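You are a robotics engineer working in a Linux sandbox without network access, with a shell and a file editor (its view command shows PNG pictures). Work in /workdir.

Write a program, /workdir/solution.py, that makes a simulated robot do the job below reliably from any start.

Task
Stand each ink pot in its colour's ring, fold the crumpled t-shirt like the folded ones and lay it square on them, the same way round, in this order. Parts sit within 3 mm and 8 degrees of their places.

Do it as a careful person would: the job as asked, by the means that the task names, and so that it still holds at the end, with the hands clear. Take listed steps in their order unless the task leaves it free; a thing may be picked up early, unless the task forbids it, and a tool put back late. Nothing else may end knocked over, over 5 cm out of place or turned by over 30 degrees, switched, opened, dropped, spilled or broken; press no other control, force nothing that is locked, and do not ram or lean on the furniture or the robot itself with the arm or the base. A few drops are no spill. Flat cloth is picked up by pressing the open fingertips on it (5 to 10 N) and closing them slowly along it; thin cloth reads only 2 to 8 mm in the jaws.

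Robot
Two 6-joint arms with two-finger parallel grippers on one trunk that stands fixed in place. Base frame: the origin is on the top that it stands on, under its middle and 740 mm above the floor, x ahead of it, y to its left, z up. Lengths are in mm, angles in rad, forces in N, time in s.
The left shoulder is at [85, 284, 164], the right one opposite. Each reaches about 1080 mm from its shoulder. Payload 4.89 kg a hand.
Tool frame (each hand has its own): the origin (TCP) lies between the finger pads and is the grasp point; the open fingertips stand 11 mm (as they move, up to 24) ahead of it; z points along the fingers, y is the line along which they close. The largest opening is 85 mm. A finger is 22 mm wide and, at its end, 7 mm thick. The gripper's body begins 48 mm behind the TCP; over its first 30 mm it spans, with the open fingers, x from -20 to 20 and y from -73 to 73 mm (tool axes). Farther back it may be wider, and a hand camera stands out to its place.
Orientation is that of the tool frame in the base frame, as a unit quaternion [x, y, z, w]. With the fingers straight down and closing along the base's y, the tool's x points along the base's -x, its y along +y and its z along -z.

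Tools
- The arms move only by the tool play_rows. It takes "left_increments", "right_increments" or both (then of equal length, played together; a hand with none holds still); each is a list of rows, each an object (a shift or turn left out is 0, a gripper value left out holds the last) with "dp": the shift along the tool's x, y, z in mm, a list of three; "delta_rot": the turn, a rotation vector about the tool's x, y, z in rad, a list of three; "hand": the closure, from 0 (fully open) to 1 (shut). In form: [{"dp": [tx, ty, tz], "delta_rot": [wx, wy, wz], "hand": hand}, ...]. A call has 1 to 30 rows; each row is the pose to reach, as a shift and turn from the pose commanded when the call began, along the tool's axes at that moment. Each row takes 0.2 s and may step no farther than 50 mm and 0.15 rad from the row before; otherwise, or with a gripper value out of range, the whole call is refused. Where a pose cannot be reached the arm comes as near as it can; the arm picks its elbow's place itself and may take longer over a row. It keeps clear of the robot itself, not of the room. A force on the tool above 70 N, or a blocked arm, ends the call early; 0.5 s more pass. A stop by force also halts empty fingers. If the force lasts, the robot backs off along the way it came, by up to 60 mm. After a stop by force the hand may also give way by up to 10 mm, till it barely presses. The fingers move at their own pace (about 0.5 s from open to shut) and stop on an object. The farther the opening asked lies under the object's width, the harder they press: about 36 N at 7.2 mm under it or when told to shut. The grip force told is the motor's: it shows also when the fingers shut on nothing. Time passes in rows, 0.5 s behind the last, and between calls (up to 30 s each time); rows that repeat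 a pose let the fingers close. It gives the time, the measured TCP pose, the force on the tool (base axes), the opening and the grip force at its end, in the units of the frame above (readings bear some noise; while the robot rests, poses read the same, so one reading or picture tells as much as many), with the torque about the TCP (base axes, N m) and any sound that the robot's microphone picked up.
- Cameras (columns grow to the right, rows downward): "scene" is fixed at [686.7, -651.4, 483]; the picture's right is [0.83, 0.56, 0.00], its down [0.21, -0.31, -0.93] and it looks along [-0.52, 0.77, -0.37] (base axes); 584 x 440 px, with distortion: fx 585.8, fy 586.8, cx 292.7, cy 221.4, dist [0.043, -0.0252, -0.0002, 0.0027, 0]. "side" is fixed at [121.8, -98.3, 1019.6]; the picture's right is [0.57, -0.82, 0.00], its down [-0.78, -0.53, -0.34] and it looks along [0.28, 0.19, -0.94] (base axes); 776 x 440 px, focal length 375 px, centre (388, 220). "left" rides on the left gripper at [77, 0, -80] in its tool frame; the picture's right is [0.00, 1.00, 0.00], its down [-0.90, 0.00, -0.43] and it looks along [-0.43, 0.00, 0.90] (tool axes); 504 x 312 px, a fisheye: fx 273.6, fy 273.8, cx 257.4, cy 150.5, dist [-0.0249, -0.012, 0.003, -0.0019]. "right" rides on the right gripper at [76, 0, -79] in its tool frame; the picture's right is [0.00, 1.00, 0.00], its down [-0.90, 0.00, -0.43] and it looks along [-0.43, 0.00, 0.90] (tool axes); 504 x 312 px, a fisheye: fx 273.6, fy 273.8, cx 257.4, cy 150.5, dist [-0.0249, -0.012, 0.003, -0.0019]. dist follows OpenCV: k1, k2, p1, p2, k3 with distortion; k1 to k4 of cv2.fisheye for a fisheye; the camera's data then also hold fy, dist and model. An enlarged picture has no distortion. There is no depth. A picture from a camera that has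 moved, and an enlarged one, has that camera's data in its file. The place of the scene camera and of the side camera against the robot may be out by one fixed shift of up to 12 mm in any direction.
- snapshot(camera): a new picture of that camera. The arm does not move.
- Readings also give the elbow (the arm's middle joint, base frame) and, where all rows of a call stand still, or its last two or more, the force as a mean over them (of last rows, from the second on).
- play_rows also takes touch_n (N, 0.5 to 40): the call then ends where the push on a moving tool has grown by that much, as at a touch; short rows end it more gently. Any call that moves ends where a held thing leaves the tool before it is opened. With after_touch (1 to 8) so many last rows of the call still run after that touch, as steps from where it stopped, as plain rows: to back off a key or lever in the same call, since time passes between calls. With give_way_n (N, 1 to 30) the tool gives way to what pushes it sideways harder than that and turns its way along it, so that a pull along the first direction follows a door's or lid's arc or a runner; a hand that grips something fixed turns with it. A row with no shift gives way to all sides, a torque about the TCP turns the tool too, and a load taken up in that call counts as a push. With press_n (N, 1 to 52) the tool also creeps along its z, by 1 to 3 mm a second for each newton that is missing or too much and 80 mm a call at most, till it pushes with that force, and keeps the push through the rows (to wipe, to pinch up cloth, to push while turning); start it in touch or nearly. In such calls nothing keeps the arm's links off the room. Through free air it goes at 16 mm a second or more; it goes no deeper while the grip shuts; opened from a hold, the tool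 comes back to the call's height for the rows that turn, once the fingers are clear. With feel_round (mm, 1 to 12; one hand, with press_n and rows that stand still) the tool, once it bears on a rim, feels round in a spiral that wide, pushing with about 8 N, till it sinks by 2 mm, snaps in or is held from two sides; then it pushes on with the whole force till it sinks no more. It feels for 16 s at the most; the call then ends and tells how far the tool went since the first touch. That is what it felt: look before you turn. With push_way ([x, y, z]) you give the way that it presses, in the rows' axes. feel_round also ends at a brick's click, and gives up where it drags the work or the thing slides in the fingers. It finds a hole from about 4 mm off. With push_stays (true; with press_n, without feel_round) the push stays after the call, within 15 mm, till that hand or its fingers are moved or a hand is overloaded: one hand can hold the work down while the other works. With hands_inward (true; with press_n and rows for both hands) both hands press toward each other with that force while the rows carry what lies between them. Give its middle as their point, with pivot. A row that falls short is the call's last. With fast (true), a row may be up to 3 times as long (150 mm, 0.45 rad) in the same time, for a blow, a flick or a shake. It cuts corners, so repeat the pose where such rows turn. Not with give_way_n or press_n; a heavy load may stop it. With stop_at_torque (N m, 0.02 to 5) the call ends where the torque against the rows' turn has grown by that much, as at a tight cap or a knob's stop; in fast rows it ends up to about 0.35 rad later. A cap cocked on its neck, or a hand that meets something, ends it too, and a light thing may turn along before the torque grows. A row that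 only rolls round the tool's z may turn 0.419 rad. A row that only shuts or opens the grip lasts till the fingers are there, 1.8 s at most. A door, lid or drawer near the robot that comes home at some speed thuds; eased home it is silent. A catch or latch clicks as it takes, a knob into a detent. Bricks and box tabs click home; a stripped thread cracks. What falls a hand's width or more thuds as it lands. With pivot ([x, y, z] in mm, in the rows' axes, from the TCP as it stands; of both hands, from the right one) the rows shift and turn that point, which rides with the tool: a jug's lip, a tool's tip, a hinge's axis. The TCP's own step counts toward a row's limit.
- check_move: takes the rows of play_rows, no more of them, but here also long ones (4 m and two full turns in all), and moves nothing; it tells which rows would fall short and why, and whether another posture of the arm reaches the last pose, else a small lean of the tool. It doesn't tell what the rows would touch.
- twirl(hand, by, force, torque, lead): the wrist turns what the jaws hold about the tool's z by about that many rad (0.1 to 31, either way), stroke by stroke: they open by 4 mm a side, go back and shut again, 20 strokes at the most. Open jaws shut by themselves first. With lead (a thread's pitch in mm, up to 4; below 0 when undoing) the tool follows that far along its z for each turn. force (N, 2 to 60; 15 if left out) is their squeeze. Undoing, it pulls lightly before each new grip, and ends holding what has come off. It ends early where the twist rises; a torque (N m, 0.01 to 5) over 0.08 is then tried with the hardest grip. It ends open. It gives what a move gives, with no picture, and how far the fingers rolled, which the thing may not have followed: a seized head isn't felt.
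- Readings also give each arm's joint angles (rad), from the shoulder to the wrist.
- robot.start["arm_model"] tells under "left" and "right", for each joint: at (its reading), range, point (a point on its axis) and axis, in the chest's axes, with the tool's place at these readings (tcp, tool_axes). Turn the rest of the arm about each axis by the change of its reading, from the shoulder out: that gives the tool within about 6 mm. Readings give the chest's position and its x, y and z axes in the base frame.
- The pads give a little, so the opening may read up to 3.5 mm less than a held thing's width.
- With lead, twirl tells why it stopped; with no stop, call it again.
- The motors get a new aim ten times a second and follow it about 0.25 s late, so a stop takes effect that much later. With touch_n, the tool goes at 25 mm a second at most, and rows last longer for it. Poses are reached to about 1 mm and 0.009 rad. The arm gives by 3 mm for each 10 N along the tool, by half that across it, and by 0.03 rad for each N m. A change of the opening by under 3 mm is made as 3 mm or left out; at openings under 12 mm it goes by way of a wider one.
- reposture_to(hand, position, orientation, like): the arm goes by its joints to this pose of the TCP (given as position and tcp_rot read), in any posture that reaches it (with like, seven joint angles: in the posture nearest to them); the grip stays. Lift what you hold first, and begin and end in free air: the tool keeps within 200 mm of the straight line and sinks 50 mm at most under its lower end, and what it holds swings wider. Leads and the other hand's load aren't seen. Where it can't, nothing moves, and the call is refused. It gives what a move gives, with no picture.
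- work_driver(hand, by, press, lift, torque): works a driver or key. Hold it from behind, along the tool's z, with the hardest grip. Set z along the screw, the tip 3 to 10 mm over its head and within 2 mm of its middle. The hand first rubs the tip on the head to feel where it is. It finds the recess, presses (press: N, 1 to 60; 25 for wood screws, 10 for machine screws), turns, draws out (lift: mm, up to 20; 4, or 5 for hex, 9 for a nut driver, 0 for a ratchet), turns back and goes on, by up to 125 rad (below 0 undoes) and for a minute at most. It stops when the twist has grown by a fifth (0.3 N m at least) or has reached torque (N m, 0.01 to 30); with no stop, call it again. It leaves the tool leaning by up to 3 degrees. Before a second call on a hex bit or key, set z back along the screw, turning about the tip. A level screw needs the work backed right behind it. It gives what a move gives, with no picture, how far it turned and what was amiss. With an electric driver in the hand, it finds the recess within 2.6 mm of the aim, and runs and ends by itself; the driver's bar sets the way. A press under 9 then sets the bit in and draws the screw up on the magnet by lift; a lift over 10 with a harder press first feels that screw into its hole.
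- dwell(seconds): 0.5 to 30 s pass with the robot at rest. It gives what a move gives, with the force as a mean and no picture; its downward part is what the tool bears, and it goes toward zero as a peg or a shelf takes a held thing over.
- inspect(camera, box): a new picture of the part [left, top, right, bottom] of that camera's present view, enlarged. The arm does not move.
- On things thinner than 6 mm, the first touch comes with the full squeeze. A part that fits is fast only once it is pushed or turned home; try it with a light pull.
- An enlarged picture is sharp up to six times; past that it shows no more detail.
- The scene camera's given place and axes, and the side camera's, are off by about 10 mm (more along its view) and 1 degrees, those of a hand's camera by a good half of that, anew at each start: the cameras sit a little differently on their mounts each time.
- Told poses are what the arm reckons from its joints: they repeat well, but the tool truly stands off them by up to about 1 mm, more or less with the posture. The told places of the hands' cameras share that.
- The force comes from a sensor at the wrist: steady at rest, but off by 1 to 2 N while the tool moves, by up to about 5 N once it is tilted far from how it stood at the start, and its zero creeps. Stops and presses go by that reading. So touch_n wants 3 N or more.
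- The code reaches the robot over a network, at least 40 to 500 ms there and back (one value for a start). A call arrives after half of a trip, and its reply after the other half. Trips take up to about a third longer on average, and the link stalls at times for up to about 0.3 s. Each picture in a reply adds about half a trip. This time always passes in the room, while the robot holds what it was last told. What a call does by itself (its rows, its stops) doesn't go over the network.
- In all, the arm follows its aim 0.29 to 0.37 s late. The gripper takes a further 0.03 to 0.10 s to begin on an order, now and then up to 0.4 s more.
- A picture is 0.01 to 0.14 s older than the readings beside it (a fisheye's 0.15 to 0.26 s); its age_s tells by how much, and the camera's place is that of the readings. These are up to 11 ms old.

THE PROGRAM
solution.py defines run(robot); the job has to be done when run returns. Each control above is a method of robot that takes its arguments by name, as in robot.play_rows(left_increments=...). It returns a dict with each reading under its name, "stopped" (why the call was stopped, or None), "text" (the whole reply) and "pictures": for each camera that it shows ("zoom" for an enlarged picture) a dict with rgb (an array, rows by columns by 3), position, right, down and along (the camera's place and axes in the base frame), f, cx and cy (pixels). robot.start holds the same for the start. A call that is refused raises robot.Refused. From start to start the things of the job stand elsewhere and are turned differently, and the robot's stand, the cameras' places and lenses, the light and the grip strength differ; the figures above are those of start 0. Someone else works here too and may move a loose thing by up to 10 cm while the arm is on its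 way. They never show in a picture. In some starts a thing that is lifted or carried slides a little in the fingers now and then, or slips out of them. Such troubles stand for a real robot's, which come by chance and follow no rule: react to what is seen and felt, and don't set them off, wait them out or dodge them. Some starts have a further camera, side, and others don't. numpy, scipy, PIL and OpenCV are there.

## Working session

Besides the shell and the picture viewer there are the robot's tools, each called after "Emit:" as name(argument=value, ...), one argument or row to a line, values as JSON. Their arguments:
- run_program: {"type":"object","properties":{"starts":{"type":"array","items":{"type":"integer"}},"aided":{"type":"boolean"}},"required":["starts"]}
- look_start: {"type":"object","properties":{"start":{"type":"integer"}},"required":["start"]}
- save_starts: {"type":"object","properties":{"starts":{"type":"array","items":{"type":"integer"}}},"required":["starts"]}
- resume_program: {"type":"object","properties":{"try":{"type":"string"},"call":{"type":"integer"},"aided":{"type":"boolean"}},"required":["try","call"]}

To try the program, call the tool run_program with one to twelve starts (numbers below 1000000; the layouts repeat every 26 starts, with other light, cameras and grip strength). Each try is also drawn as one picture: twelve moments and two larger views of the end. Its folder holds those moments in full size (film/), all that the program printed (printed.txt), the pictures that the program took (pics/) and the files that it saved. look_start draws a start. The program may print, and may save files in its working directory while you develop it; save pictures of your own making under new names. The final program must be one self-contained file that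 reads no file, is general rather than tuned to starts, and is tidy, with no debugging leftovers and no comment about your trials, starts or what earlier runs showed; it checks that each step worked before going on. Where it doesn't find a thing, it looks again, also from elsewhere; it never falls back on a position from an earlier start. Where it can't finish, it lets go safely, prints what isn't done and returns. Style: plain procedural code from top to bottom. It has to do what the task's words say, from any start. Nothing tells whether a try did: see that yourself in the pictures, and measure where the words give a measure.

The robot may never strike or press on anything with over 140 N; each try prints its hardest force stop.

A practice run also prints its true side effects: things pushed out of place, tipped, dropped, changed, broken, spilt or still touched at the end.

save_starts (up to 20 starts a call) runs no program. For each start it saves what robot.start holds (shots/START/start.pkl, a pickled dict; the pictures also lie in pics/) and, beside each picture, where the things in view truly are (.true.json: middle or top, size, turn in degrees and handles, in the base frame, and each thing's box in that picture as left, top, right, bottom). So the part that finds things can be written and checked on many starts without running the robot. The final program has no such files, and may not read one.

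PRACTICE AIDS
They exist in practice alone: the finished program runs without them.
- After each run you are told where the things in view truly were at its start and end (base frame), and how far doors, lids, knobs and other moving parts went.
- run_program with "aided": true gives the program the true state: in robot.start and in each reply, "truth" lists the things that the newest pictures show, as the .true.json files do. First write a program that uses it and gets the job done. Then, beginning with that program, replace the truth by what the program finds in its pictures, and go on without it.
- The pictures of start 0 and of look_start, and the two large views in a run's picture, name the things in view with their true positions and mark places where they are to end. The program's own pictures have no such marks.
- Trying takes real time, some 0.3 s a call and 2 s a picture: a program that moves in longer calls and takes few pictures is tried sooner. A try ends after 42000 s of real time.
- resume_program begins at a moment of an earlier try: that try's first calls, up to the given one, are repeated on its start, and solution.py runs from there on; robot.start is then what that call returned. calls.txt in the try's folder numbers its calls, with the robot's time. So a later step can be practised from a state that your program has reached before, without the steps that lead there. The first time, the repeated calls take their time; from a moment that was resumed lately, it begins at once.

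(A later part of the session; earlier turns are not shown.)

```bash
cd /workdir; cat src/80_shirt.py
```

```text
# ---------------------------------------------------------------- handling the shirt

PILE_TOP = 42.


def holds_cloth(hand):
    return width(hand) > 0.8


def pinch(tracks, patch, opening, press=None):
    """Pinch the cloth where the two tracks begin, unless it no longer lies as `patch` says. Thin edges are taken by height; a stack is
    pressed with `press` N, so that all of its plies come. Returns hand -> poses along the tracks, or None if the cloth is not held."""
    cost, plan = plan_grips(tracks)
    log('plan', cost, plan and {h: [np.r_[p, 57 * R[:2, 2]].round().astype(int).tolist() for p, R in (v[0], v[-1])] for h, v in plan.items()})  # DEV
    plan and why_room(rows_through(plan, {hand: poses[0] for hand, poses in plan.items()}))  # DEV
    if plan is None or room_of(plan) < TIGHT:
        raise GiveUp('the arms have no room to work the t-shirt where it lies')
    grips = {hand: poses[0] for hand, poses in plan.items()}
    if travel({hand: raised(grip, 50) for hand, grip in grips.items()}, 100, dict.fromkeys(HANDS, opening)):
        return None
    # After a fresh look that this check asked for, the look counts.
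    STATE['looked again'] = not STATE['looked again'] and has_moved('left', patch, grips['left'][0])
    if STATE['looked again']:
        return None
    for deeper in (0., 1.5):
        if press:
            move({hand: [raised(grip, 12)] for hand, grip in grips.items()}, 25)
            closing = [None] * 3 + [0.7 * opening, 0.4 * opening, 0]
            play({hand: [pose(hand)] * len(closing) for hand in grips}, dict.fromkeys(grips, closing), press_n=press + deeper)
        else:
            play({hand: [raised(grip, z - deeper) for z in (25, 10, 5, 0, 1.5)] for hand, grip in grips.items()}, {hand: [None] * 4 + [0] for hand in grips})
        grips = {hand: grip for hand, grip in grips.items() if not holds_cloth(hand)}
        if not grips:
            return plan
        move({hand: [raised(grip, 30)] for hand, grip in grips.items()}, openings=dict.fromkeys(grips, opening + 8))
    let_go(opening)
    return None


def follow(plan, part, step=45., **options):
    """Carry the cloth along part of a plan. Returns whether both hands got there and still hold it."""
    why = move({hand: poses[part] for hand, poses in plan.items()}, step, **options)
    return not why and all(holds_cloth(hand) for hand in HANDS)


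def let_go(opening=38.):
    jaws(HANDS, opening)
    move({hand: [raised(pose(hand), 35)] for hand in HANDS})


def set_down():
    """After a mishap: lower whatever is still held onto the table, and let go of it."""
    for hand in filter(holds_cloth, HANDS):
        move({hand: [(at(pose(hand)[0], min(pose(hand)[0][2], 110)), pose(hand)[1])]}, 40)
    let_go()


def swing_down(patch, pinches, F):
    """Take the heap by its sleeves, and swing it down face down with the hem in the open."""
    plan = pinch(sleeve_tracks(pinches, F), patch, 48)
    if plan is None:
        return False
    swing = len(SWING) - 1
    done = follow(plan, slice(1, -swing))
    dev_scene('hang')  # DEV
    done = done and follow(plan, slice(-swing, None), 149, fast=True)
    let_go(45) if done else set_down()
    return done


def lay_flat(patch, F, flat):
    plan = pinch(hem_tracks(hem_corners(patch, F), flat), patch, 34)
    if plan is None:
        return False
    done = follow(plan, slice(1, None))
    let_go(40) if done else set_down()
    return done


def pay_out(plan, gap):
    """Slacken the jaws and go on to the plan's end, so that what they had gathered is drawn out flat; then lift them."""
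    jaws(HANDS, gap)
    move({hand: [poses[-1], raised(poses[-1], 35)] for hand, poses in plan.items()}, [15, 48])


def fold(tracks, patch, opening, step, gap, press=None):
    plan = pinch(tracks, patch, opening, press)
    if plan is None:
        return False
    done = follow(plan, slice(1, -1), step)
    pay_out(plan, gap) if done else set_down()
    return done


def look_at_pile(near):
    """The pile's frame and half sides. It and the rack are then kept clear of."""
    tag('pile')  # DEV
    for attempt in range(3):
        patch = look_at_cloth(near, outward('left', near) + 45 * attempt, 165 + 50 * attempt, PILE_TOP - 4, keep_off=[])
        near, half = find_pile(patch)
        if patch['area'] > 0.88 * 4 * half.prod() and patch['plain'] > 0.9:
            STATE['blocks'] = [(STATE['rack'], RACK_HALF, POT_TOP + SEAT), (near, half, PILE_TOP)]
            return near, half
    raise GiveUp('the pile is not to be seen clearly')


def look_at_shirt(F, u):
    return look_at_cloth(place(F, u, 0), F[2], 255)


def lies_flat(patch, F, hem):
    """Whether the shirt shows its whole length, and its whole width below the sleeves."""
    q = local(F, patch['points'])
    edges = np.array([extent(q, 1, u) for u in hem + np.arange(40, 221, 30)])
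    log('   flat? hem', hem, 'edges', edges.T, 'printed', print_area(patch))  # DEV
    return abs(hem + LENGTH) < 25 and abs(abs(edges) - BODY).max() < 22


def spread_shirt(heap, pile, half):
    """Turn the heap into a shirt that lies flat on its face. Returns its patch and its frame."""
    for attempt in range(5):
        tag('heap')  # DEV
        patch = look_at_cloth(heap, outward('left', heap) + 45 * attempt, 255 if attempt else 190, 8.)
        heap, pinches = patch['points'].mean(0), find_sleeves(patch['outline'])
        if pinches is None:
            continue
        where, flat = choose_places(pinches, pile, half, PILE_TOP)
        dev_keep(swung=where, flat=flat, pile=pile, half=half)  # DEV
        if not swing_down(patch, pinches, where):
            continue
        for _ in range(5):
            tag('flat' if where is flat else 'swung')  # DEV
            patch = look_at_shirt(where, 0)
            heap = patch['points'].mean(0)
            if where is flat:
                F, hem = shirt_frame(patch, flat)
                if print_area(patch) > 300:
                    break
                if lies_flat(patch, F, hem):
                    return patch, F
            if lay_flat(patch, where, flat):
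                where = flat
    raise GiveUp('the t-shirt could not be spread out')


def fold_side(patch, F, side, line):
    """Fold one side in at `line` from the middle. Returns the new patch and frame."""
    tag('side')  # DEV
    for _ in range(4):
        holds = side_holds(patch, F, side, line)
        log('holds', holds)  # DEV
        fold(side_tracks(F, side, holds, line), patch, 34, 30, 13)
        patch = look_at_shirt(F, -LENGTH / 2)
        F, _ = shirt_frame(patch, F, (1,))
        if (side * local(F, patch['points'])[:, 1]).max() < line + 30:
            return patch, F
    raise GiveUp('a side of the t-shirt could not be folded in')


def fold_in_half(patch, F, length):
    """Fold the hem up, so that this length is left. Returns the new patch."""
    tag('half')  # DEV
    for _ in range(4):
        F, hem = shirt_frame(patch, F)
        dev_keep(F=F, hem=hem, patch=patch)  # DEV
        done = fold(half_tracks(F, hem, -length), patch, 44, 40, 16, 9)
        patch = look_at_cloth(place(F, -length / 2, 0), F[2], 170, 12.) if done else look_at_shirt(F, -LENGTH / 2)
        log('packet', local(F, patch['points']).min(0), local(F, patch['points']).max(0))  # DEV
        if np.ptp(local(F, patch['points'])[:, 0]) < length + 40:
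            return patch, F
    raise GiveUp('the t-shirt could not be folded in half')


def lay_on_pile(patch, F, pile, half):
    tag('packet')  # DEV
    for _ in range(4):
        q = local(F, patch['points'])
        middle = extent(q, 1, q[:, 0].min() + 40, 20).mean()
        creases = [place(F, edge_at(q, 0, 0, middle + side * np.arange(40, 75, 5)), middle + side * HOLD) for side in (1, -1)]
        dev_keep(F=F, patch=patch, creases=creases)  # DEV
        plan = pinch(packet_tracks(frame_between(*creases), pile, half, PILE_TOP), patch, 48, 7)
        if plan is not None:
            if not follow(plan, slice(1, -1), 40):
                raise GiveUp('the folded t-shirt was lost on its way to the pile')
            pay_out(plan, 24)
            return
        patch = look_at_cloth(patch['points'].mean(0), F[2], 230, 12.)
    raise GiveUp('the folded t-shirt could not be picked up')


def fold_shirt(heap, pile):
    pile, half = look_at_pile(pile)
    patch, F = spread_shirt(heap, pile, half)
    for side in (1, -1):
        patch, F = fold_side(patch, F, side, half[1])
    pile, half = look_at_pile(pile)
    patch, F = fold_in_half(patch, F, 2 * half[0])
    lay_on_pile(patch, F, pile, half)
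    tag('end')  # DEV
    q = local(pile, look_at_cloth(pile, pile[2], 175, PILE_TOP + 8, keep_off=[])['points'])
    log('end', q.min(0), q.max(0), half); dev_end(pile)  # DEV
    if (abs(q) - half).max() > 25:
        raise GiveUp('the folded t-shirt does not lie square on the pile')
```

```bash
cd /workdir; cat src/70_tracks.py src/60_cloth.py
```

```text
# ---------------------------------------------------------------- the fingertips' tracks, and where there is room for them

LENGTH, BODY, HEM, SLEEVE = 430., 157., 137., 203.    # the shirt's length and half width, and half the spans at which it is held
HOLD = 66.                           # a folded shirt is held this far to each side of its middle
PAY_OUT = 60.                        # the last leg of a fold, along which the cloth slides out of the slack jaws
# Waypoints (u, z). The shirt is swung so that its hem lands first; it is laid more slowly once it hangs from the hem.
SWING = [(110, 376), (0, 366), (-115, 346), (-115, 276), (-65, 191), (-5, 116), (55, 56), (100, 21), (120, 12)]
SWUNG_HEM = -140.
LAY = [(70, 455), (255, 440), (265, 425), (185, 385), (-5, 195), (-195, 14)]


def abreast(F, waypoints, half, closing):
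    """Waypoints (u, z) for two hands side by side, their fingers closing at this angle to u."""
    return [[np.r_[place(F, u, side * half, z), F[2] + closing] for side in (1, -1)] for u, z in waypoints]


def weave(pairs, spacing=90.):
    """Two tracks through pairs of waypoints, with further ones where the pair goes far or turns much."""
    pairs = np.array(pairs, float)
    middles, halves = pairs[:, :, :3].mean(1), (pairs[:, 0, :3] - pairs[:, 1, :3]) / 2
    turns = np.unwrap(np.degrees(np.arctan2(halves[:, 1], halves[:, 0])), period=360)
    twists = np.unwrap(pairs[:, :, 3] - turns[:, None], period=180, axis=0)
    states = np.c_[middles, np.hypot(halves[:, 0], halves[:, 1]), halves[:, 2], turns, twists]
    filled = [states[0]]
    for a, b in zip(states, states[1:]):
        count = int(np.ceil(max(np.linalg.norm(b[:3] - a[:3]) / spacing, abs(b[5] - a[5]) / 20, 0.1)))
        filled += [a + (b - a) * (n + 1) / count for n in range(count)]
    return [[np.r_[s[:3] + side * at(s[3] * direction(s[5]), s[4]), s[5] + s[6 + k]] for s in filled] for k, side in enumerate((1, -1))]


def frame_between(left, right):
    return frame((np.asarray(left)[:2] + right[:2]) / 2, heading(np.asarray(left)[:2] - right[:2]) - 90)


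def sleeve_tracks(pinches, F):
    """Lift by the sleeves, spread them, and swing the shirt down onto F."""
    start = frame_between(*pinches)
    pairs = [[np.r_[x, y, z, closing] for x, y, closing in pinches] for z in (0.5, 45)]
    return weave(pairs + abreast(start, [(20, 150)], 160, 90) + abreast(start, [(0, 360)], SLEEVE - 25, 90) + abreast(F, SWING, SLEEVE, 90))


def hem_tracks(corners, F):
    """Lift by the corners of the hem till the shirt hangs free, and lay it flat on F."""
    start = frame_between(*corners)
    half = distance(*corners) / 2 - 15
    return weave(abreast(start, [(14, 0.5)], half, 0) + abreast(start, [(20, 60)], (half + HEM) / 2, 0)
                 + abreast(start, [(20, 200), (40, 330), (80, 450)], HEM, 0) + abreast(F, LAY, HEM, 0))


def side_tracks(F, side, holds, line):
    """Fold one side over at `line` from the middle. holds: (u, distance of the edge from the middle) for each hand."""
    crease = line + 14                                          # the closing fingers draw the shirt this much toward them
    tracks = []
    for u, edge in holds:
        reach = max(edge - 14 - crease, 10)
        arch = [(1, 0.5), (0.6, 0.5 * reach + 8), (0, 0.8 * reach + 10), (-0.6, 0.5 * reach + 14), (-0.9, 19), (-0.9 - PAY_OUT / reach, 22)]
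        tracks.append([np.r_[place(F, u, side * (crease + share * reach), z), F[2] + 90] for share, z in arch])
    return tracks


def half_tracks(F, hem, crease):
    """Fold the hem up onto the shoulders."""
    reach = crease - hem - 33
    arch = [(1, 3), (0.7, 0.45 * reach + 10), (0, 0.85 * reach + 10), (-0.7, 0.45 * reach + 25), (-0.9, 30), (-0.9 - PAY_OUT / reach, 28)]
    return weave(abreast(F, [(crease - share * reach, z) for share, z in arch], HOLD, 0))


def packet_tracks(F, pile, half, top):
    """Lift the folded shirt by its fold, at the origin of F, and lay it on the pile so that its underside comes on top."""
    hang = 2 * half[0] - 20
    lift = [(20, 6), (20, 60), (40, 170), (70, top + hang + 35)]
    lay = [(half[0] + 15, top + hang + 35), (half[0] + 12, top + hang + 2), (half[0] - 25, top + hang - 25), (35 - half[0], top + 30),
           (35 - half[0] - PAY_OUT, top + 28)]
    return weave(abreast(F, lift, HOLD, 0) + abreast(frame(pile, pile[2] + 180), [(-u, z) for u, z in lay], HOLD, 0))


def free_frames(lies, sweeps):
    """Frames all over the top at which the points `lies` (u, half width) are on it, and nothing stands in the rectangles `sweeps`
    (u from, u to, half width). Each comes with a cost for the margin that it lacks."""
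    obstacles = [at(centre, radius) for centre, radius in ((FOOT['left'], 80), (FOOT['right'], 80), ((0, 0), 60), ((-80, 0), 45))]
    for F, half, _ in STATE['blocks']:
        obstacles += list(place(F, *np.meshgrid(*[np.linspace(-h, h, 6) for h in half]), 10.).reshape(-1, 3))
    obstacles = np.array(obstacles)
    grid = place(BASE, *np.meshgrid(np.arange(100, 800, 15), np.arange(-400, 601, 15))).reshape(-1, 3)[:, :2]
    frames = []
    for angle in range(-180, 180, 10):
        corners = np.array([place(frame((0, 0), angle), u, side * half)[:2] for u, half in lies for side in (1, -1)])
        margins = [on_table(grid[:, None] + corners).min(1)]
        for low, high, half in sweeps:
            swept = frame((low + high) / 2 * direction(angle), angle)
            margins.append((outside(obstacles[:, :2] - grid[:, None], swept, [(high - low) / 2, half]) - obstacles[:, 2]).min(1))
        frames += [(crowding(margin).sum(), frame(xy, angle)) for xy, margin in zip(grid, np.transpose(margins)) if margin.min() > 0]
    return frames


def strain(tracks):
    """A rough measure of how ill two tracks suit the arms."""
    tracks = np.array(tracks)[:, ::2, :2]
    costs = []
    for hands in (HANDS, HANDS[::-1]):
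        spans = np.linalg.norm(tracks - [[FOOT[hand][:2]] for hand in hands], axis=2)
        apart = (tracks[0] - tracks[1]) @ unit(FOOT[hands[0]][:2] - FOOT[hands[1]][:2])
        costs.append(np.mean(np.maximum(spans - 700, 0) ** 2 + 3 * np.maximum(370 - spans, 0) ** 2) + np.mean(np.maximum(60 - apart, 0) ** 2))
    return min(costs) + 3 * np.mean(np.maximum(260 - np.linalg.norm(tracks, axis=2), 0) ** 2)


def best_frame(frames, steps, tries):
    """The frame at which the arms can best follow all the tracks that steps(frame) gives: first among frames that lie well apart,
    then among the neighbours of the best."""
    best, tried = (1e9, None), []

    def apart(F, other):
        return distance(F, other) + 2.5 * abs(wrap(F[2] - other[2]))

    for spacing in (50, 20, 10):
        if spacing == 50:
            order = sorted(frames, key=lambda option: 20 * option[0] + sum(strain(tracks) for tracks in steps(option[1])))
        else:
            order = [] if best[1] is None else sorted(frames, key=lambda option: apart(option[1], best[1]))
        count = len(tried) + (tries if spacing == 50 else tries // 3)
        for total, F in order:
            if len(tried) < count and all(apart(F, other) > spacing for other in tried):
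                tried.append(F)
                for tracks in steps(F):
                    total += 2 * len(tracks[0]) + plan_grips(tracks, 12, best[0] - total)[0] if total < best[0] else 0
                log('   frame', F, total)  # DEV
                if total < best[0]:
                    best = total, F
    log('BEST', best, 'of', len(frames))  # DEV
    if best[1] is None:
        raise GiveUp('there is no place where both arms can work the t-shirt and bring it to the pile')
    return best[1]


def choose_places(pinches, pile, half, top):
    """Where to swing the shirt down, and where to lay it flat for folding."""
    def hem_of(F, u):
        return [place(F, u, side * (HEM + 15))[:2] for side in (1, -1)]

    def folding(F):
        holds = [(20 - LENGTH / 2, BODY - 5), (LENGTH / 2 - 105, BODY + 35)]
        return ([side_tracks(F, side, holds, half[1]) for side in (1, -1)]
                + [half_tracks(F, -LENGTH / 2, 0), packet_tracks(F, pile, half, top), hem_tracks(hem_of(F, SWUNG_HEM), F)])

    end = LENGTH / 2
    frames = free_frames([(-end, BODY + 10), (end - 90, SLEEVE - 12), (end, 70)], [(-end - 15, end + 55, BODY + 20), (30, end + 30, SLEEVE + 15)])
    flat = best_frame(frames, folding, 48)
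    frames = free_frames([(SWUNG_HEM - 20, BODY + 10), (130, SLEEVE - 10)], [(SWUNG_HEM - 50, 160, BODY + 25), (30, 160, SLEEVE + 20)])
    frames = [(cost, F) for cost, F in frames if abs(wrap(F[2] - flat[2])) < 100]
    return best_frame(frames, lambda F: [sleeve_tracks(pinches, F), hem_tracks(hem_of(F, SWUNG_HEM), flat)], 24), flat


# ---------------------------------------------------------------- seeing cloth

PIXEL = 1.5                          # mm, in the views from above that outlines are taken from


def cloth_patch(pictures, middle, z, keep_off=()):
    """The patch of cloth about `middle`, put together from these pictures: its points, its outline (anticlockwise),
    how vivid it is at each point, and the share of the outline that was in plain view. None if there is no cloth."""
    offsets = np.arange(-340, 340, PIXEL)
    grid = place(frame(middle, 0), offsets[:, None], offsets[None])[..., :2]
    free = np.all([on_table(grid) > -5] + [outside(grid, F, half) > 6 for F, half in keep_off], axis=0)
    cloth, known, vivid = np.zeros(free.shape, bool), np.zeros(free.shape, bool), np.zeros(free.shape)
    for picture in pictures:
        rgb, seen = plan_view(picture, frame(middle, 0), offsets, offsets, z)
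        new = ndimage.binary_erosion(seen, iterations=3) & ~known
        cloth[new] = cloth_mask(rgb, seen & free, PIXEL)[new]
        vivid[new] = np.linalg.norm(tints(rgb)[0] - [0.04, -0.07], axis=2)[new]
        known |= new
    labels, count = ndimage.label(ndimage.binary_fill_holes(cloth))
    if not count:
        return None
    mask = labels == 1 + np.argmax(ndimage.sum(np.exp(-(offsets[:, None] ** 2 + offsets ** 2) / 150 ** 2), labels, range(1, count + 1)))
    j, i = max(cv2.findContours(mask.astype(np.uint8), cv2.RETR_EXTERNAL, cv2.CHAIN_APPROX_NONE)[0], key=len)[:, 0].T
    outline = grid[i, j]
    turning = cv2.contourArea(outline.astype(np.float32), True)
    return {'points': grid[mask], 'outline': outline[::1 if turning > 0 else -1], 'vivid': vivid[mask],
            'plain': ndimage.binary_erosion(known, iterations=3)[i, j].mean(), 'area': mask.sum() * PIXEL ** 2}


def find_sleeves(outline):
    """The sleeves are the lobes at both ends of the longest stretch of outline without a notch, which is the shoulder line.
    Returns a pinch (x, y, closing) on the left and on the right one, as seen from the shoulders; or None."""
    hull = np.sort(cv2.convexHull(outline.astype(np.float32), returnPoints=False)[:, 0])
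    notches = []
    for a, b in zip(hull, np.r_[hull[1:], hull[0] + len(outline)]):
        stretch = outline[np.arange(a, b + 1) % len(outline)]
        depths = local(frame(stretch[0], heading(stretch[-1] - stretch[0])), stretch)[:, 1]
        if depths.max() > 20:
            notches.append((a, b))
    if len(notches) < 2:
        return None
    before, after = max(zip(notches, notches[1:] + notches[:1]), key=lambda pair: (pair[1][0] - pair[0][1]) % len(outline))
    shoulders = np.roll(outline, -before[1], 0)[:(after[0] - before[1]) % len(outline) + 1]
    pinches = []
    for line, inward in ((shoulders, 90), (shoulders[::-1], -90)):
        # The pinch goes across the sleeve's upper edge, a little short of the corner of the cuff.
        near = line[:np.argmax(np.linalg.norm(line - line[0], axis=1) > 90) + 1]
        corner = np.argmax(near @ direction(heading(near[-1] - near[len(near) // 2]) - 1.45 * inward))
        upper = line[corner:][np.linalg.norm(line[corner:] - line[corner], axis=1) < 42]
        across = heading(upper[-1] - upper[0]) + inward
        pinches.append(np.r_[upper.mean(0) + 15 * direction(across), across])
    return pinches


def find_pile(patch):
    """The pile's frame, with u toward the collar, and its half sides."""
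    middle, sides, angle = cv2.minAreaRect(patch['outline'].astype(np.float32))
    F, half = frame(middle, angle + 90 * (sides[1] > sides[0])), np.array([max(sides), min(sides)]) / 2
    q = local(F, patch['points'])
    # The neck is scooped out of the collar end, and the print lies toward the other.
    scoops = [(side * q[abs(abs(q[:, 1]) - 55) < 15, 0]).max() - (side * q[abs(q[:, 1]) < 15, 0]).max() for side in (1, -1)]
    printed = (patch['vivid'] > 0.35) & (abs(q) < half - 20).all(1)
    votes = (scoops[0] - scoops[1]) / 8 - (q[printed, 0].mean() / 25 if printed.sum() > 100 else 0)
    log('pile', F, 2 * half, 'scoops', scoops, 'votes x10', 10 * votes)  # DEV
    return frame(F, F[2] + 180 * (votes < 0)), half


def print_area(patch):
    """How much of the print on the shirt's front shows, in square mm."""
    return (patch['vivid'] > 0.35).sum() * PIXEL ** 2


def look_at_cloth(middle, axis, radius, z=4., keep_off=None):
    """Look down on the cloth within `radius` of a place, from further sides while part of its outline is hidden. Returns its patch."""
    height, lead = max(2.15 * radius, 380), 8
    views = [(*viewpoint(hand, middle, axis + turn, height, lead), hand) for hand in HANDS for turn in (0, 90, 180, 270)]
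    views = [(cost + 12 * (hand != 'left') + abs(wrap(heading(-view[1][:, 0]) - outward(hand, middle))) / 15, view, hand) for cost, view, hand in views]
    pictures, patch = [], None
    for cost, view, hand in sorted(views, key=lambda option: option[0])[:3]:
        if cost > 130 or patch is not None and patch['plain'] > 0.97:
            break
        travel_alone(hand, view, opening=OPENING)
        lens = STATE['robot'].start['pictures'][hand]
        column, row, half = lens['cx'], lens['cy'] - lens['f'] * np.radians(lead), 1.1 * lens['f'] * np.arctan(radius / height)
        box = np.clip([column - half, row - half, column + half, row + half], 0, lens['rgb'].shape[1::-1] * 2)
        pictures.append(take(hand, None if pictures else [int(edge) for edge in box]))
        patch = cloth_patch(pictures, middle, z, [block[:2] for block in STATE['blocks']] if keep_off is None else keep_off)
        log('look', hand, cost, patch and (patch['area'] / 100, 100 * patch['plain'])); true_shirt(); dev_outline(pictures[0], patch, z)  # DEV
    if patch is None:
        raise GiveUp('the cloth is not to be seen')
    return patch


def extent(q, axis, at_, band=3.):
    """The least and greatest coordinate along `axis` of the points whose other coordinate is near `at_`."""
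    off = abs(q[:, 1 - axis] - at_)
    near = q[off <= max(band, off.min()), axis]
    return np.array([near.min(), near.max()])


def edge_at(q, axis, end, stations):
    """Where the low (0) or high (1) edge along `axis` lies, over these stations of the other coordinate."""
    return float(np.median([extent(q, axis, station)[end] for station in stations]))


def hem_corners(patch, F):
    """The left and the right corner of the hem, which lies toward low u."""
    q = local(F, patch['outline'])
    corners = [q[np.argmax(side * q[:, 1] - 1.2 * q[:, 0])] for side in (1, -1)]
    q = local(F, patch['points'])
    # A corner may be rounded or tucked in: go by the edges that meet in it.
    return [place(F, edge_at(q, 0, 0, v - side * np.arange(8, 26, 4)), edge_at(q, 1, (side + 1) // 2, u + np.arange(8, 26, 4)))[:2]
            for side, (u, v) in zip((1, -1), corners)]


def collar_tips(q):
    """The two points, left and right of the neck, at which the shirt reaches farthest along u."""
    halves = [q[side * q[:, 1] >= min(10, (side * q[:, 1]).max())] for side in (1, -1)]
    return np.array([half[half[:, 0] > half[:, 0].max() - 5].mean(0) + [2, 0] for half in halves])


def shirt_frame(patch, F, edges=(0, 1)):
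    """The frame of a shirt that lies at full length, roughly as F: u toward the collar, the origin between its tips.
    edges: which of the right (0) and left (1) edge to go by. Also returns the u of the hem."""
    for _ in range(2):
        q = local(F, patch['points'])
        hem, tips = edge_at(q, 0, 0, np.arange(-60, 61, 20)), collar_tips(q)
        collar = tips.mean(0)
        stations = hem + np.arange(40, 221, 20)
        middles = [extent(q, 1, u)[list(edges)].mean() for u in stations]
        trust = (len(edges) == 2) * (0.1 + 2 * (80 < tips[0, 1] - tips[1, 1] < 150))
        slope, offset = np.polyfit(np.r_[stations, collar[0]], middles + [collar[1]], 1, w=[1] * len(stations) + [trust])
        F = frame(place(F, collar[0], offset + slope * collar[0] if trust else collar[1]), F[2] + np.degrees(np.arctan(slope)))
    log('frame', F, 'hem', hem - collar[0], 'tips', tips, 'edges', [extent(q, 1, u) for u in collar[0] - np.array([40, 100, 200, 300, 390])])  # DEV
    return F, hem - collar[0]


def side_holds(patch, F, side, line):
    """Where to take one side of the spread shirt: at the hem and at the sleeve, each as u and the edge's distance from the middle."""
    q = local(F, patch['points']) * [1, side]
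    flap = q[q[:, 1] > min(line + 10, q[:, 1].max() - 10)]
    sleeve = flap[flap[:, 0] >= min(-200, flap[:, 0].max())]
    stations = flap[:, 0].min() + 20, sleeve[np.argmax(sleeve @ [0.3, 1]), 0] - 18
    return [(u, extent(q, 1, u, 7)[1]) for u in stations]


def has_moved(hand, patch, spot):
    """Whether the cloth about this spot now lies otherwise than its patch says, as the hand's camera sees it from close by."""
    offsets = np.arange(-90, 90, PIXEL)
    rgb, seen = plan_view(take(hand), frame(spot, 0), offsets, offsets, 5.)
    cells = np.round((patch['points'] - spot[:2] + 90) / PIXEL).astype(int)
    was = np.zeros(seen.shape, bool)
    was[tuple(cells[((cells >= 0) & (cells < len(offsets))).all(1)].T)] = True
    grid = place(frame(spot, 0), offsets[:, None], offsets[None])
    seen &= np.all([on_table(grid) > 0] + [outside(grid, F, half) > top for F, half, top in STATE['blocks']], axis=0)
    near = ndimage.binary_erosion(seen, iterations=4) & (np.hypot(offsets[:, None], offsets) < 60)
    differs = opened(near & (cloth_mask(rgb, seen, PIXEL) != closed(was, 1)), 9 / PIXEL)
    log('   moved?', differs.sum() * PIXEL ** 2, 'of', near.sum() * PIXEL ** 2)  # DEV
    return differs.sum() > 0.2 * near.sum()
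```

```bash
cd /workdir; cat src/00_head.py src/10_motion.py src/20_arm.py src/90_run.py
```

```text
import cv2
import numpy as np
from scipy import ndimage, optimize
from scipy.spatial.transform import Rotation


# ---------------------------------------------------------------- poses and motion

HANDS = ('left', 'right')
UP = np.array([0., 0., 1.])
OPENING = 85.                        # mm between the pads when fully open
TIP = 24.                            # shut fingertips stand this far ahead of the TCP
STATE = {}                           # the robot, its last readings, and what has been found out about the room


class GiveUp(Exception):
    """The job cannot go on."""


def unit(v):
    v = np.asarray(v, float)
    return v / max(np.linalg.norm(v), 1e-9)


def distance(a, b):
    """Distance as seen from above."""
    return float(np.hypot(a[0] - b[0], a[1] - b[1]))


def heading(v):
    return np.degrees(np.arctan2(v[1], v[0]))


def direction(degrees):
    return np.stack([np.cos(np.radians(degrees)), np.sin(np.radians(degrees))], -1)


def wrap(degrees):
    return (degrees + 180) % 360 - 180


def at(xy, z):
    return np.array([xy[0], xy[1], z], float)


def frame(origin, angle):
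    """A flat frame: u runs along the heading `angle`, v to its left."""
    return np.r_[np.asarray(origin, float)[:2], angle]


def place(F, u, v, z=0.):
    u, v, z = np.broadcast_arrays(u, v, z)
    c, s = direction(F[2])
    return np.stack([F[0] + c * u - s * v, F[1] + s * u + c * v, z], -1).astype(float)


def local(F, points):
    c, s = direction(F[2])
    return (np.asarray(points, float)[..., :2] - F[:2]) @ np.array([[c, -s], [s, c]])


def spin(axis, degrees):
    return Rotation.from_rotvec(np.radians(degrees) * unit(axis)).as_matrix()


def down(yaw, pitch=0., roll=0.):
    """Fingers down, the camera on the side opposite to `yaw`; pitch swings the fingers toward `yaw`, roll to its left."""
    return spin(UP, yaw) @ spin([0, 1, 0], -pitch) @ spin([1, 0, 0], roll) @ np.diag([-1., 1., -1.])


def angle_between(R1, R2):
    return float(np.arccos(np.clip((np.trace(R1.T @ R2) - 1) / 2, -1, 1)))


def between(a, b, t):
    turn = Rotation.from_matrix(a[1].T @ b[1]).as_rotvec()
    return a[0] + t * (b[0] - a[0]), a[1] @ Rotation.from_rotvec(t * turn).as_matrix()


def raised(pose_, height):
    return pose_[0] + height * UP, pose_[1]


def pose(hand):
    reading = STATE['reading']
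    return np.array(reading[hand + '_position'], float), Rotation.from_quat(reading[hand + '_tcp_rot']).as_matrix()


def width(hand):
    return STATE['reading'][hand + '_width']


def play(paths, openings=None, **options):
    """Play rows (hand -> poses), with the jaws going to `openings` (hand -> mm, or a list with one entry a row).
    Returns why the hands did not get to the last row, or None."""
    count, scale = len(next(iter(paths.values()))), 3 if options.get('fast') else 1
    for first in range(0, count, 29):
        parts = {hand: path[first:first + 29] for hand, path in paths.items()}
        # An arm that lags may have farther to go to the first row than a row allows.
        lags = any(np.linalg.norm(part[0][0] - pose(hand)[0]) > 49.5 * scale or angle_between(part[0][1], pose(hand)[1]) > 0.149 * scale
                   for hand, part in parts.items())
        arguments = {}
        for hand, part in parts.items():
            p0, R0 = pose(hand)
            gaps = (openings or {}).get(hand)
            rows = []
            for (p, R), gap in [(between((p0, R0), part[0], 0.5), None)] * lags + list(zip(part, gaps[first:] if isinstance(gaps, list) else [gaps] * count)):
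                rows.append({'dp': (R0.T @ (p - p0)).tolist(), 'delta_rot': Rotation.from_matrix(R0.T @ R).as_rotvec().tolist()})
                if gap is not None:
                    rows[-1]['hand'] = float(np.clip(1 - gap / OPENING, 0, 1))
            arguments[hand + '_increments'] = rows
        STATE['reading'] = STATE['robot'].play_rows(**arguments, **options)
        log_call(parts, 0, options)  # DEV
        if STATE['reading']['stopped']:
            return STATE['reading']['stopped']
        ends = [(pose(hand), part[-1]) for hand, part in parts.items()]
        if 'press_n' not in options and any(np.linalg.norm(a[0] - b[0]) > 10 or angle_between(a[1], b[1]) > 0.08 for a, b in ends):
            return 'the arm fell short'
    return None


def rows_through(routes, starts, step=48., turn=0.145):
    """Rows through waypoints (hand -> equally many poses), the hands in time with each other. step: mm a row, or one value a waypoint."""
    paths, now = {hand: [] for hand in routes}, dict(starts)
    for k, length in enumerate(np.broadcast_to(step, len(next(iter(routes.values()))))):
        count = int(np.ceil(max(max(np.linalg.norm(route[k][0] - now[hand][0]) / length, angle_between(now[hand][1], route[k][1]) / turn, 1)
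                                for hand, route in routes.items())))
        for hand, route in routes.items():
            paths[hand] += [between(now[hand], route[k], (i + 1) / count) for i in range(count)]
            now[hand] = route[k]
    return paths


def move(routes, step=48., openings=None, **options):
    starts = {hand: pose(hand) for hand in routes}
    return play(rows_through(routes, starts, step, 0.43 if options.get('fast') else 0.145), openings, **options)


def jaws(hands, opening):
    return move({hand: [pose(hand)] for hand in hands}, openings={hand: opening for hand in hands})


# ---------------------------------------------------------------- the arms' shape, and room for it

FOOT = {'left': np.array([60., 420., 164.]), 'right': np.array([60., -420., 164.])}     # where an arm's first two axes meet
UPPER_ARM, FOREARM, WRIST_SIDE, WRIST, TOOL = 425., 392., 133.5, 100., 242.
# Balls (x, y, z, radius) that cover each link in its own axes, with the margin that the robot keeps from itself.
LINKS = [np.array(balls, float) for balls in (
    [(0, 0, -105, 82), (0, 0, 5, 77)],
    [(80, 0, 0, 75), (143, 0, 0, 84), *[(138, y, 0, 56) for y in range(95, 356, 65)], (166, 425, 0, 75), (70, 425, 0, 66)],
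    [*[(7, y, 0, 52) for y in range(10, 336, 65)], (2, 392, 0, 60), (64, 392, 0, 42), (126, 392, 0, 52)],
    [(-48, 0, 0, 44), (0, -28, 0, 50), (0, 34, 0, 47)],
    [(0, 0, -160, 42), (0, 0, -110, 34), (0, 48, -59, 24), (0, -48, -59, 24), (83, 0, -102, 23), (-50, 0, -94, 28), (0, 0, -8, 30), (0, 0, 11, 26)])]
SHOULDER_BALLS, WRIST_BALLS, FINGER_BALLS = 2, 20, 29                                   # where these begin among an arm's balls
TRUNK_BALLS = np.array([(6, 0, 25, 52), (-5, 0, 75, 38), (10, 0, 118, 24), (-70, 0, 118, 32),
                        *[(24 - 0.215 * z, 0, z, 19) for z in range(150, 900, 40)]], float)
SILL_DEPTH, SILL_HEIGHT = 72., 222.  # the window sill that sticks out of the wall behind the arms


def arm_balls(hand, p, R):
    """Balls (x, y, z, radius) that cover the arm with its tool at each of these poses, and the room left in its joints (mm)."""
    p, R = np.reshape(p, (-1, 3)), np.reshape(R, (-1, 3, 3))
    base = FOOT[hand] + 0 * p
    side = -1. if hand == 'left' else 1.
    wrist = p - TOOL * R[:, :, 2]
    x, y, _ = (wrist - base).T
    radius = np.hypot(x, y)
    swing = np.arctan2(y, x) - side * np.arcsin(WRIST_SIDE / np.maximum(radius, WRIST_SIDE + 1))
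    out = np.c_[np.cos(swing), np.sin(swing), 0 * swing]
    across = side * np.cross(UP, out)
    link = side * np.cross(R[:, :, 2], across)
    bend = np.linalg.norm(link, axis=1)
    link /= np.maximum(bend, 1e-6)[:, None]
    forearm_end = wrist - WRIST_SIDE * across - WRIST * link
    h, v = ((forearm_end - base) * out).sum(1), (forearm_end - base)[:, 2]
    span = np.hypot(h, v)
    lift = np.arctan2(v, h) + np.arccos(np.clip((UPPER_ARM ** 2 + span ** 2 - FOREARM ** 2) / (2 * UPPER_ARM * span), -1, 1))
    upper = UPPER_ARM * (np.cos(lift)[:, None] * out + np.sin(lift)[:, None] * UP)
    roll = np.arctan2((R[:, :, 1] * link).sum(1), -(R[:, :, 0] * link).sum(1))
    room = np.min([3 * (UPPER_ARM + FOREARM - 2 - span), span - 150, radius - WRIST_SIDE - 40,
                   300 * (2.95 - abs(roll)), 300 * (bend - 0.3)], axis=0)
    elbow = base + upper
    frames = [(base, np.eye(3)), (base, np.dstack([across, upper / UPPER_ARM])), (elbow, np.dstack([across, (forearm_end - elbow) / FOREARM])),
              (wrist, np.dstack([link, R[:, :, 2]])), (p, R)]
    centres = [origin[:, None] + balls[:, :axes.shape[-1]] @ np.swapaxes(axes, -1, -2) for (origin, axes), balls in zip(frames, LINKS)]
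    return np.dstack([np.hstack(centres), np.tile(np.vstack(LINKS)[:, 3], (len(p), 1))]), room


def gap_between(a, b):
    """Least gap between two sets of balls, over any leading axes."""
    a, b = a.astype(np.float32), b.astype(np.float32)
    square = (a[..., :3] ** 2).sum(-1)[..., :, None] + (b[..., :3] ** 2).sum(-1)[..., None, :] - 2 * a[..., :3] @ np.swapaxes(b[..., :3], -1, -2)
    return (np.sqrt(np.maximum(square, 0)) - a[..., :, None, 3] - b[..., None, :, 3]).min((-1, -2))


def outside(points, F, half):
    """How far points lie outside the rectangle with these half sides, as seen from above."""
    return np.linalg.norm(np.maximum(abs(local(F, points)) - half, 0), axis=-1)


def arm_room(hand, p, R):
    """The arm's balls at each pose, and its least room there: in its joints, to the table, walls, trunk, itself and what stands about."""
    balls, room = arm_balls(hand, p, R)
    moving, links = balls[:, SHOULDER_BALLS:], balls[:, SHOULDER_BALLS:FINGER_BALLS]
    rooms = [room, (links[..., 2] - links[..., 3]).min(1) + 12, gap_between(balls[:, WRIST_BALLS:], balls[:, :9]), gap_between(moving, TRUNK_BALLS)]
    for normal, limit in STATE['walls']:
        gap = limit - moving[..., :2] @ normal
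        if normal[0] < -0.3:
            gap = np.minimum(gap - 25, np.hypot(np.maximum(gap - SILL_DEPTH, 0), np.maximum(abs(moving[..., 2] - SILL_HEIGHT) - 25, 0)))
        rooms.append((gap - moving[..., 3]).min(1) + 6)
    rooms += [(np.hypot(outside(links, F, half), np.maximum(links[..., 2] - top, 0)) - links[..., 3]).min(1) + 12 for F, half, top in STATE['blocks']]
    return balls, np.min(rooms, axis=0)


def clearance(hand, *poses):
    return float(arm_room(hand, [p for p, _ in poses], [R for _, R in poses])[1].min())


def room_along(paths):
    """Least room while the hands play these rows together; a hand without rows stands still."""
    arms = {hand: arm_room(hand, *zip(*paths.get(hand, [pose(hand)]))) for hand in HANDS}
    return float(min(gap_between(arms['left'][0], arms['right'][0]).min(), *(arms[hand][1].min() for hand in paths)))


def other_hand(hand):
    return 'right' if hand == 'left' else 'left'


def outward(hand, p):
    """Heading from the arm's foot to p."""
    return heading(np.asarray(p)[:2] - FOOT[hand][:2])


# ---------------------------------------------------------------- the job

def put_all_down():
    """Lower whatever the hands still hold till it bears, let go of it, and lift them clear."""
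    holding = [hand for hand in HANDS if holds_cloth(hand) and STATE['reading'][hand + '_finger_force'] > 5]
    for hand in holding:
        p, R = pose(hand)
        move({hand: [(at(p, min(p[2], 110)), R), (at(p, GRIP_HEIGHT - 6), R)]}, touch_n=5)
    jaws(HANDS, 60)
    move({hand: [(at(pose(hand)[0], max(pose(hand)[0][2], LOOK_HEIGHT)), pose(hand)[1])] for hand in HANDS})


def run(robot):
    STATE.update({'robot': robot, 'reading': robot.start, 'walls': [(np.array([-1., 0.]), 235.)], 'blocks': [], 'edges': [],
                  'mount': {hand: np.zeros(6) for hand in HANDS}, 'looked again': False})
    note_truth(robot.start)  # DEV
    left_to_do = ['stand the ink pots in their rings', 'fold the t-shirt and lay it on the pile']
    try:
        pictures, rack, heap, pile = survey()
        patch = cloth_patch(pictures, heap, 10.)
        stand_pots(pictures, rack, np.vstack([patch['outline'][::8], patch['points'][::150]]) if patch else np.zeros((0, 2)))
        left_to_do.pop(0)
        if dev_skip('shirt'): return  # DEV
        fold_shirt(heap, pile)
        print('Done: the ink pots stand in their rings, and the t-shirt lies folded on the pile.')
    except (GiveUp, robot.Refused) as reason:
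        log('GAVE UP', str(reason))  # DEV
        print(f'Stopped: {reason}. Not done: {"; ".join(left_to_do)}.')
        put_all_down()
```

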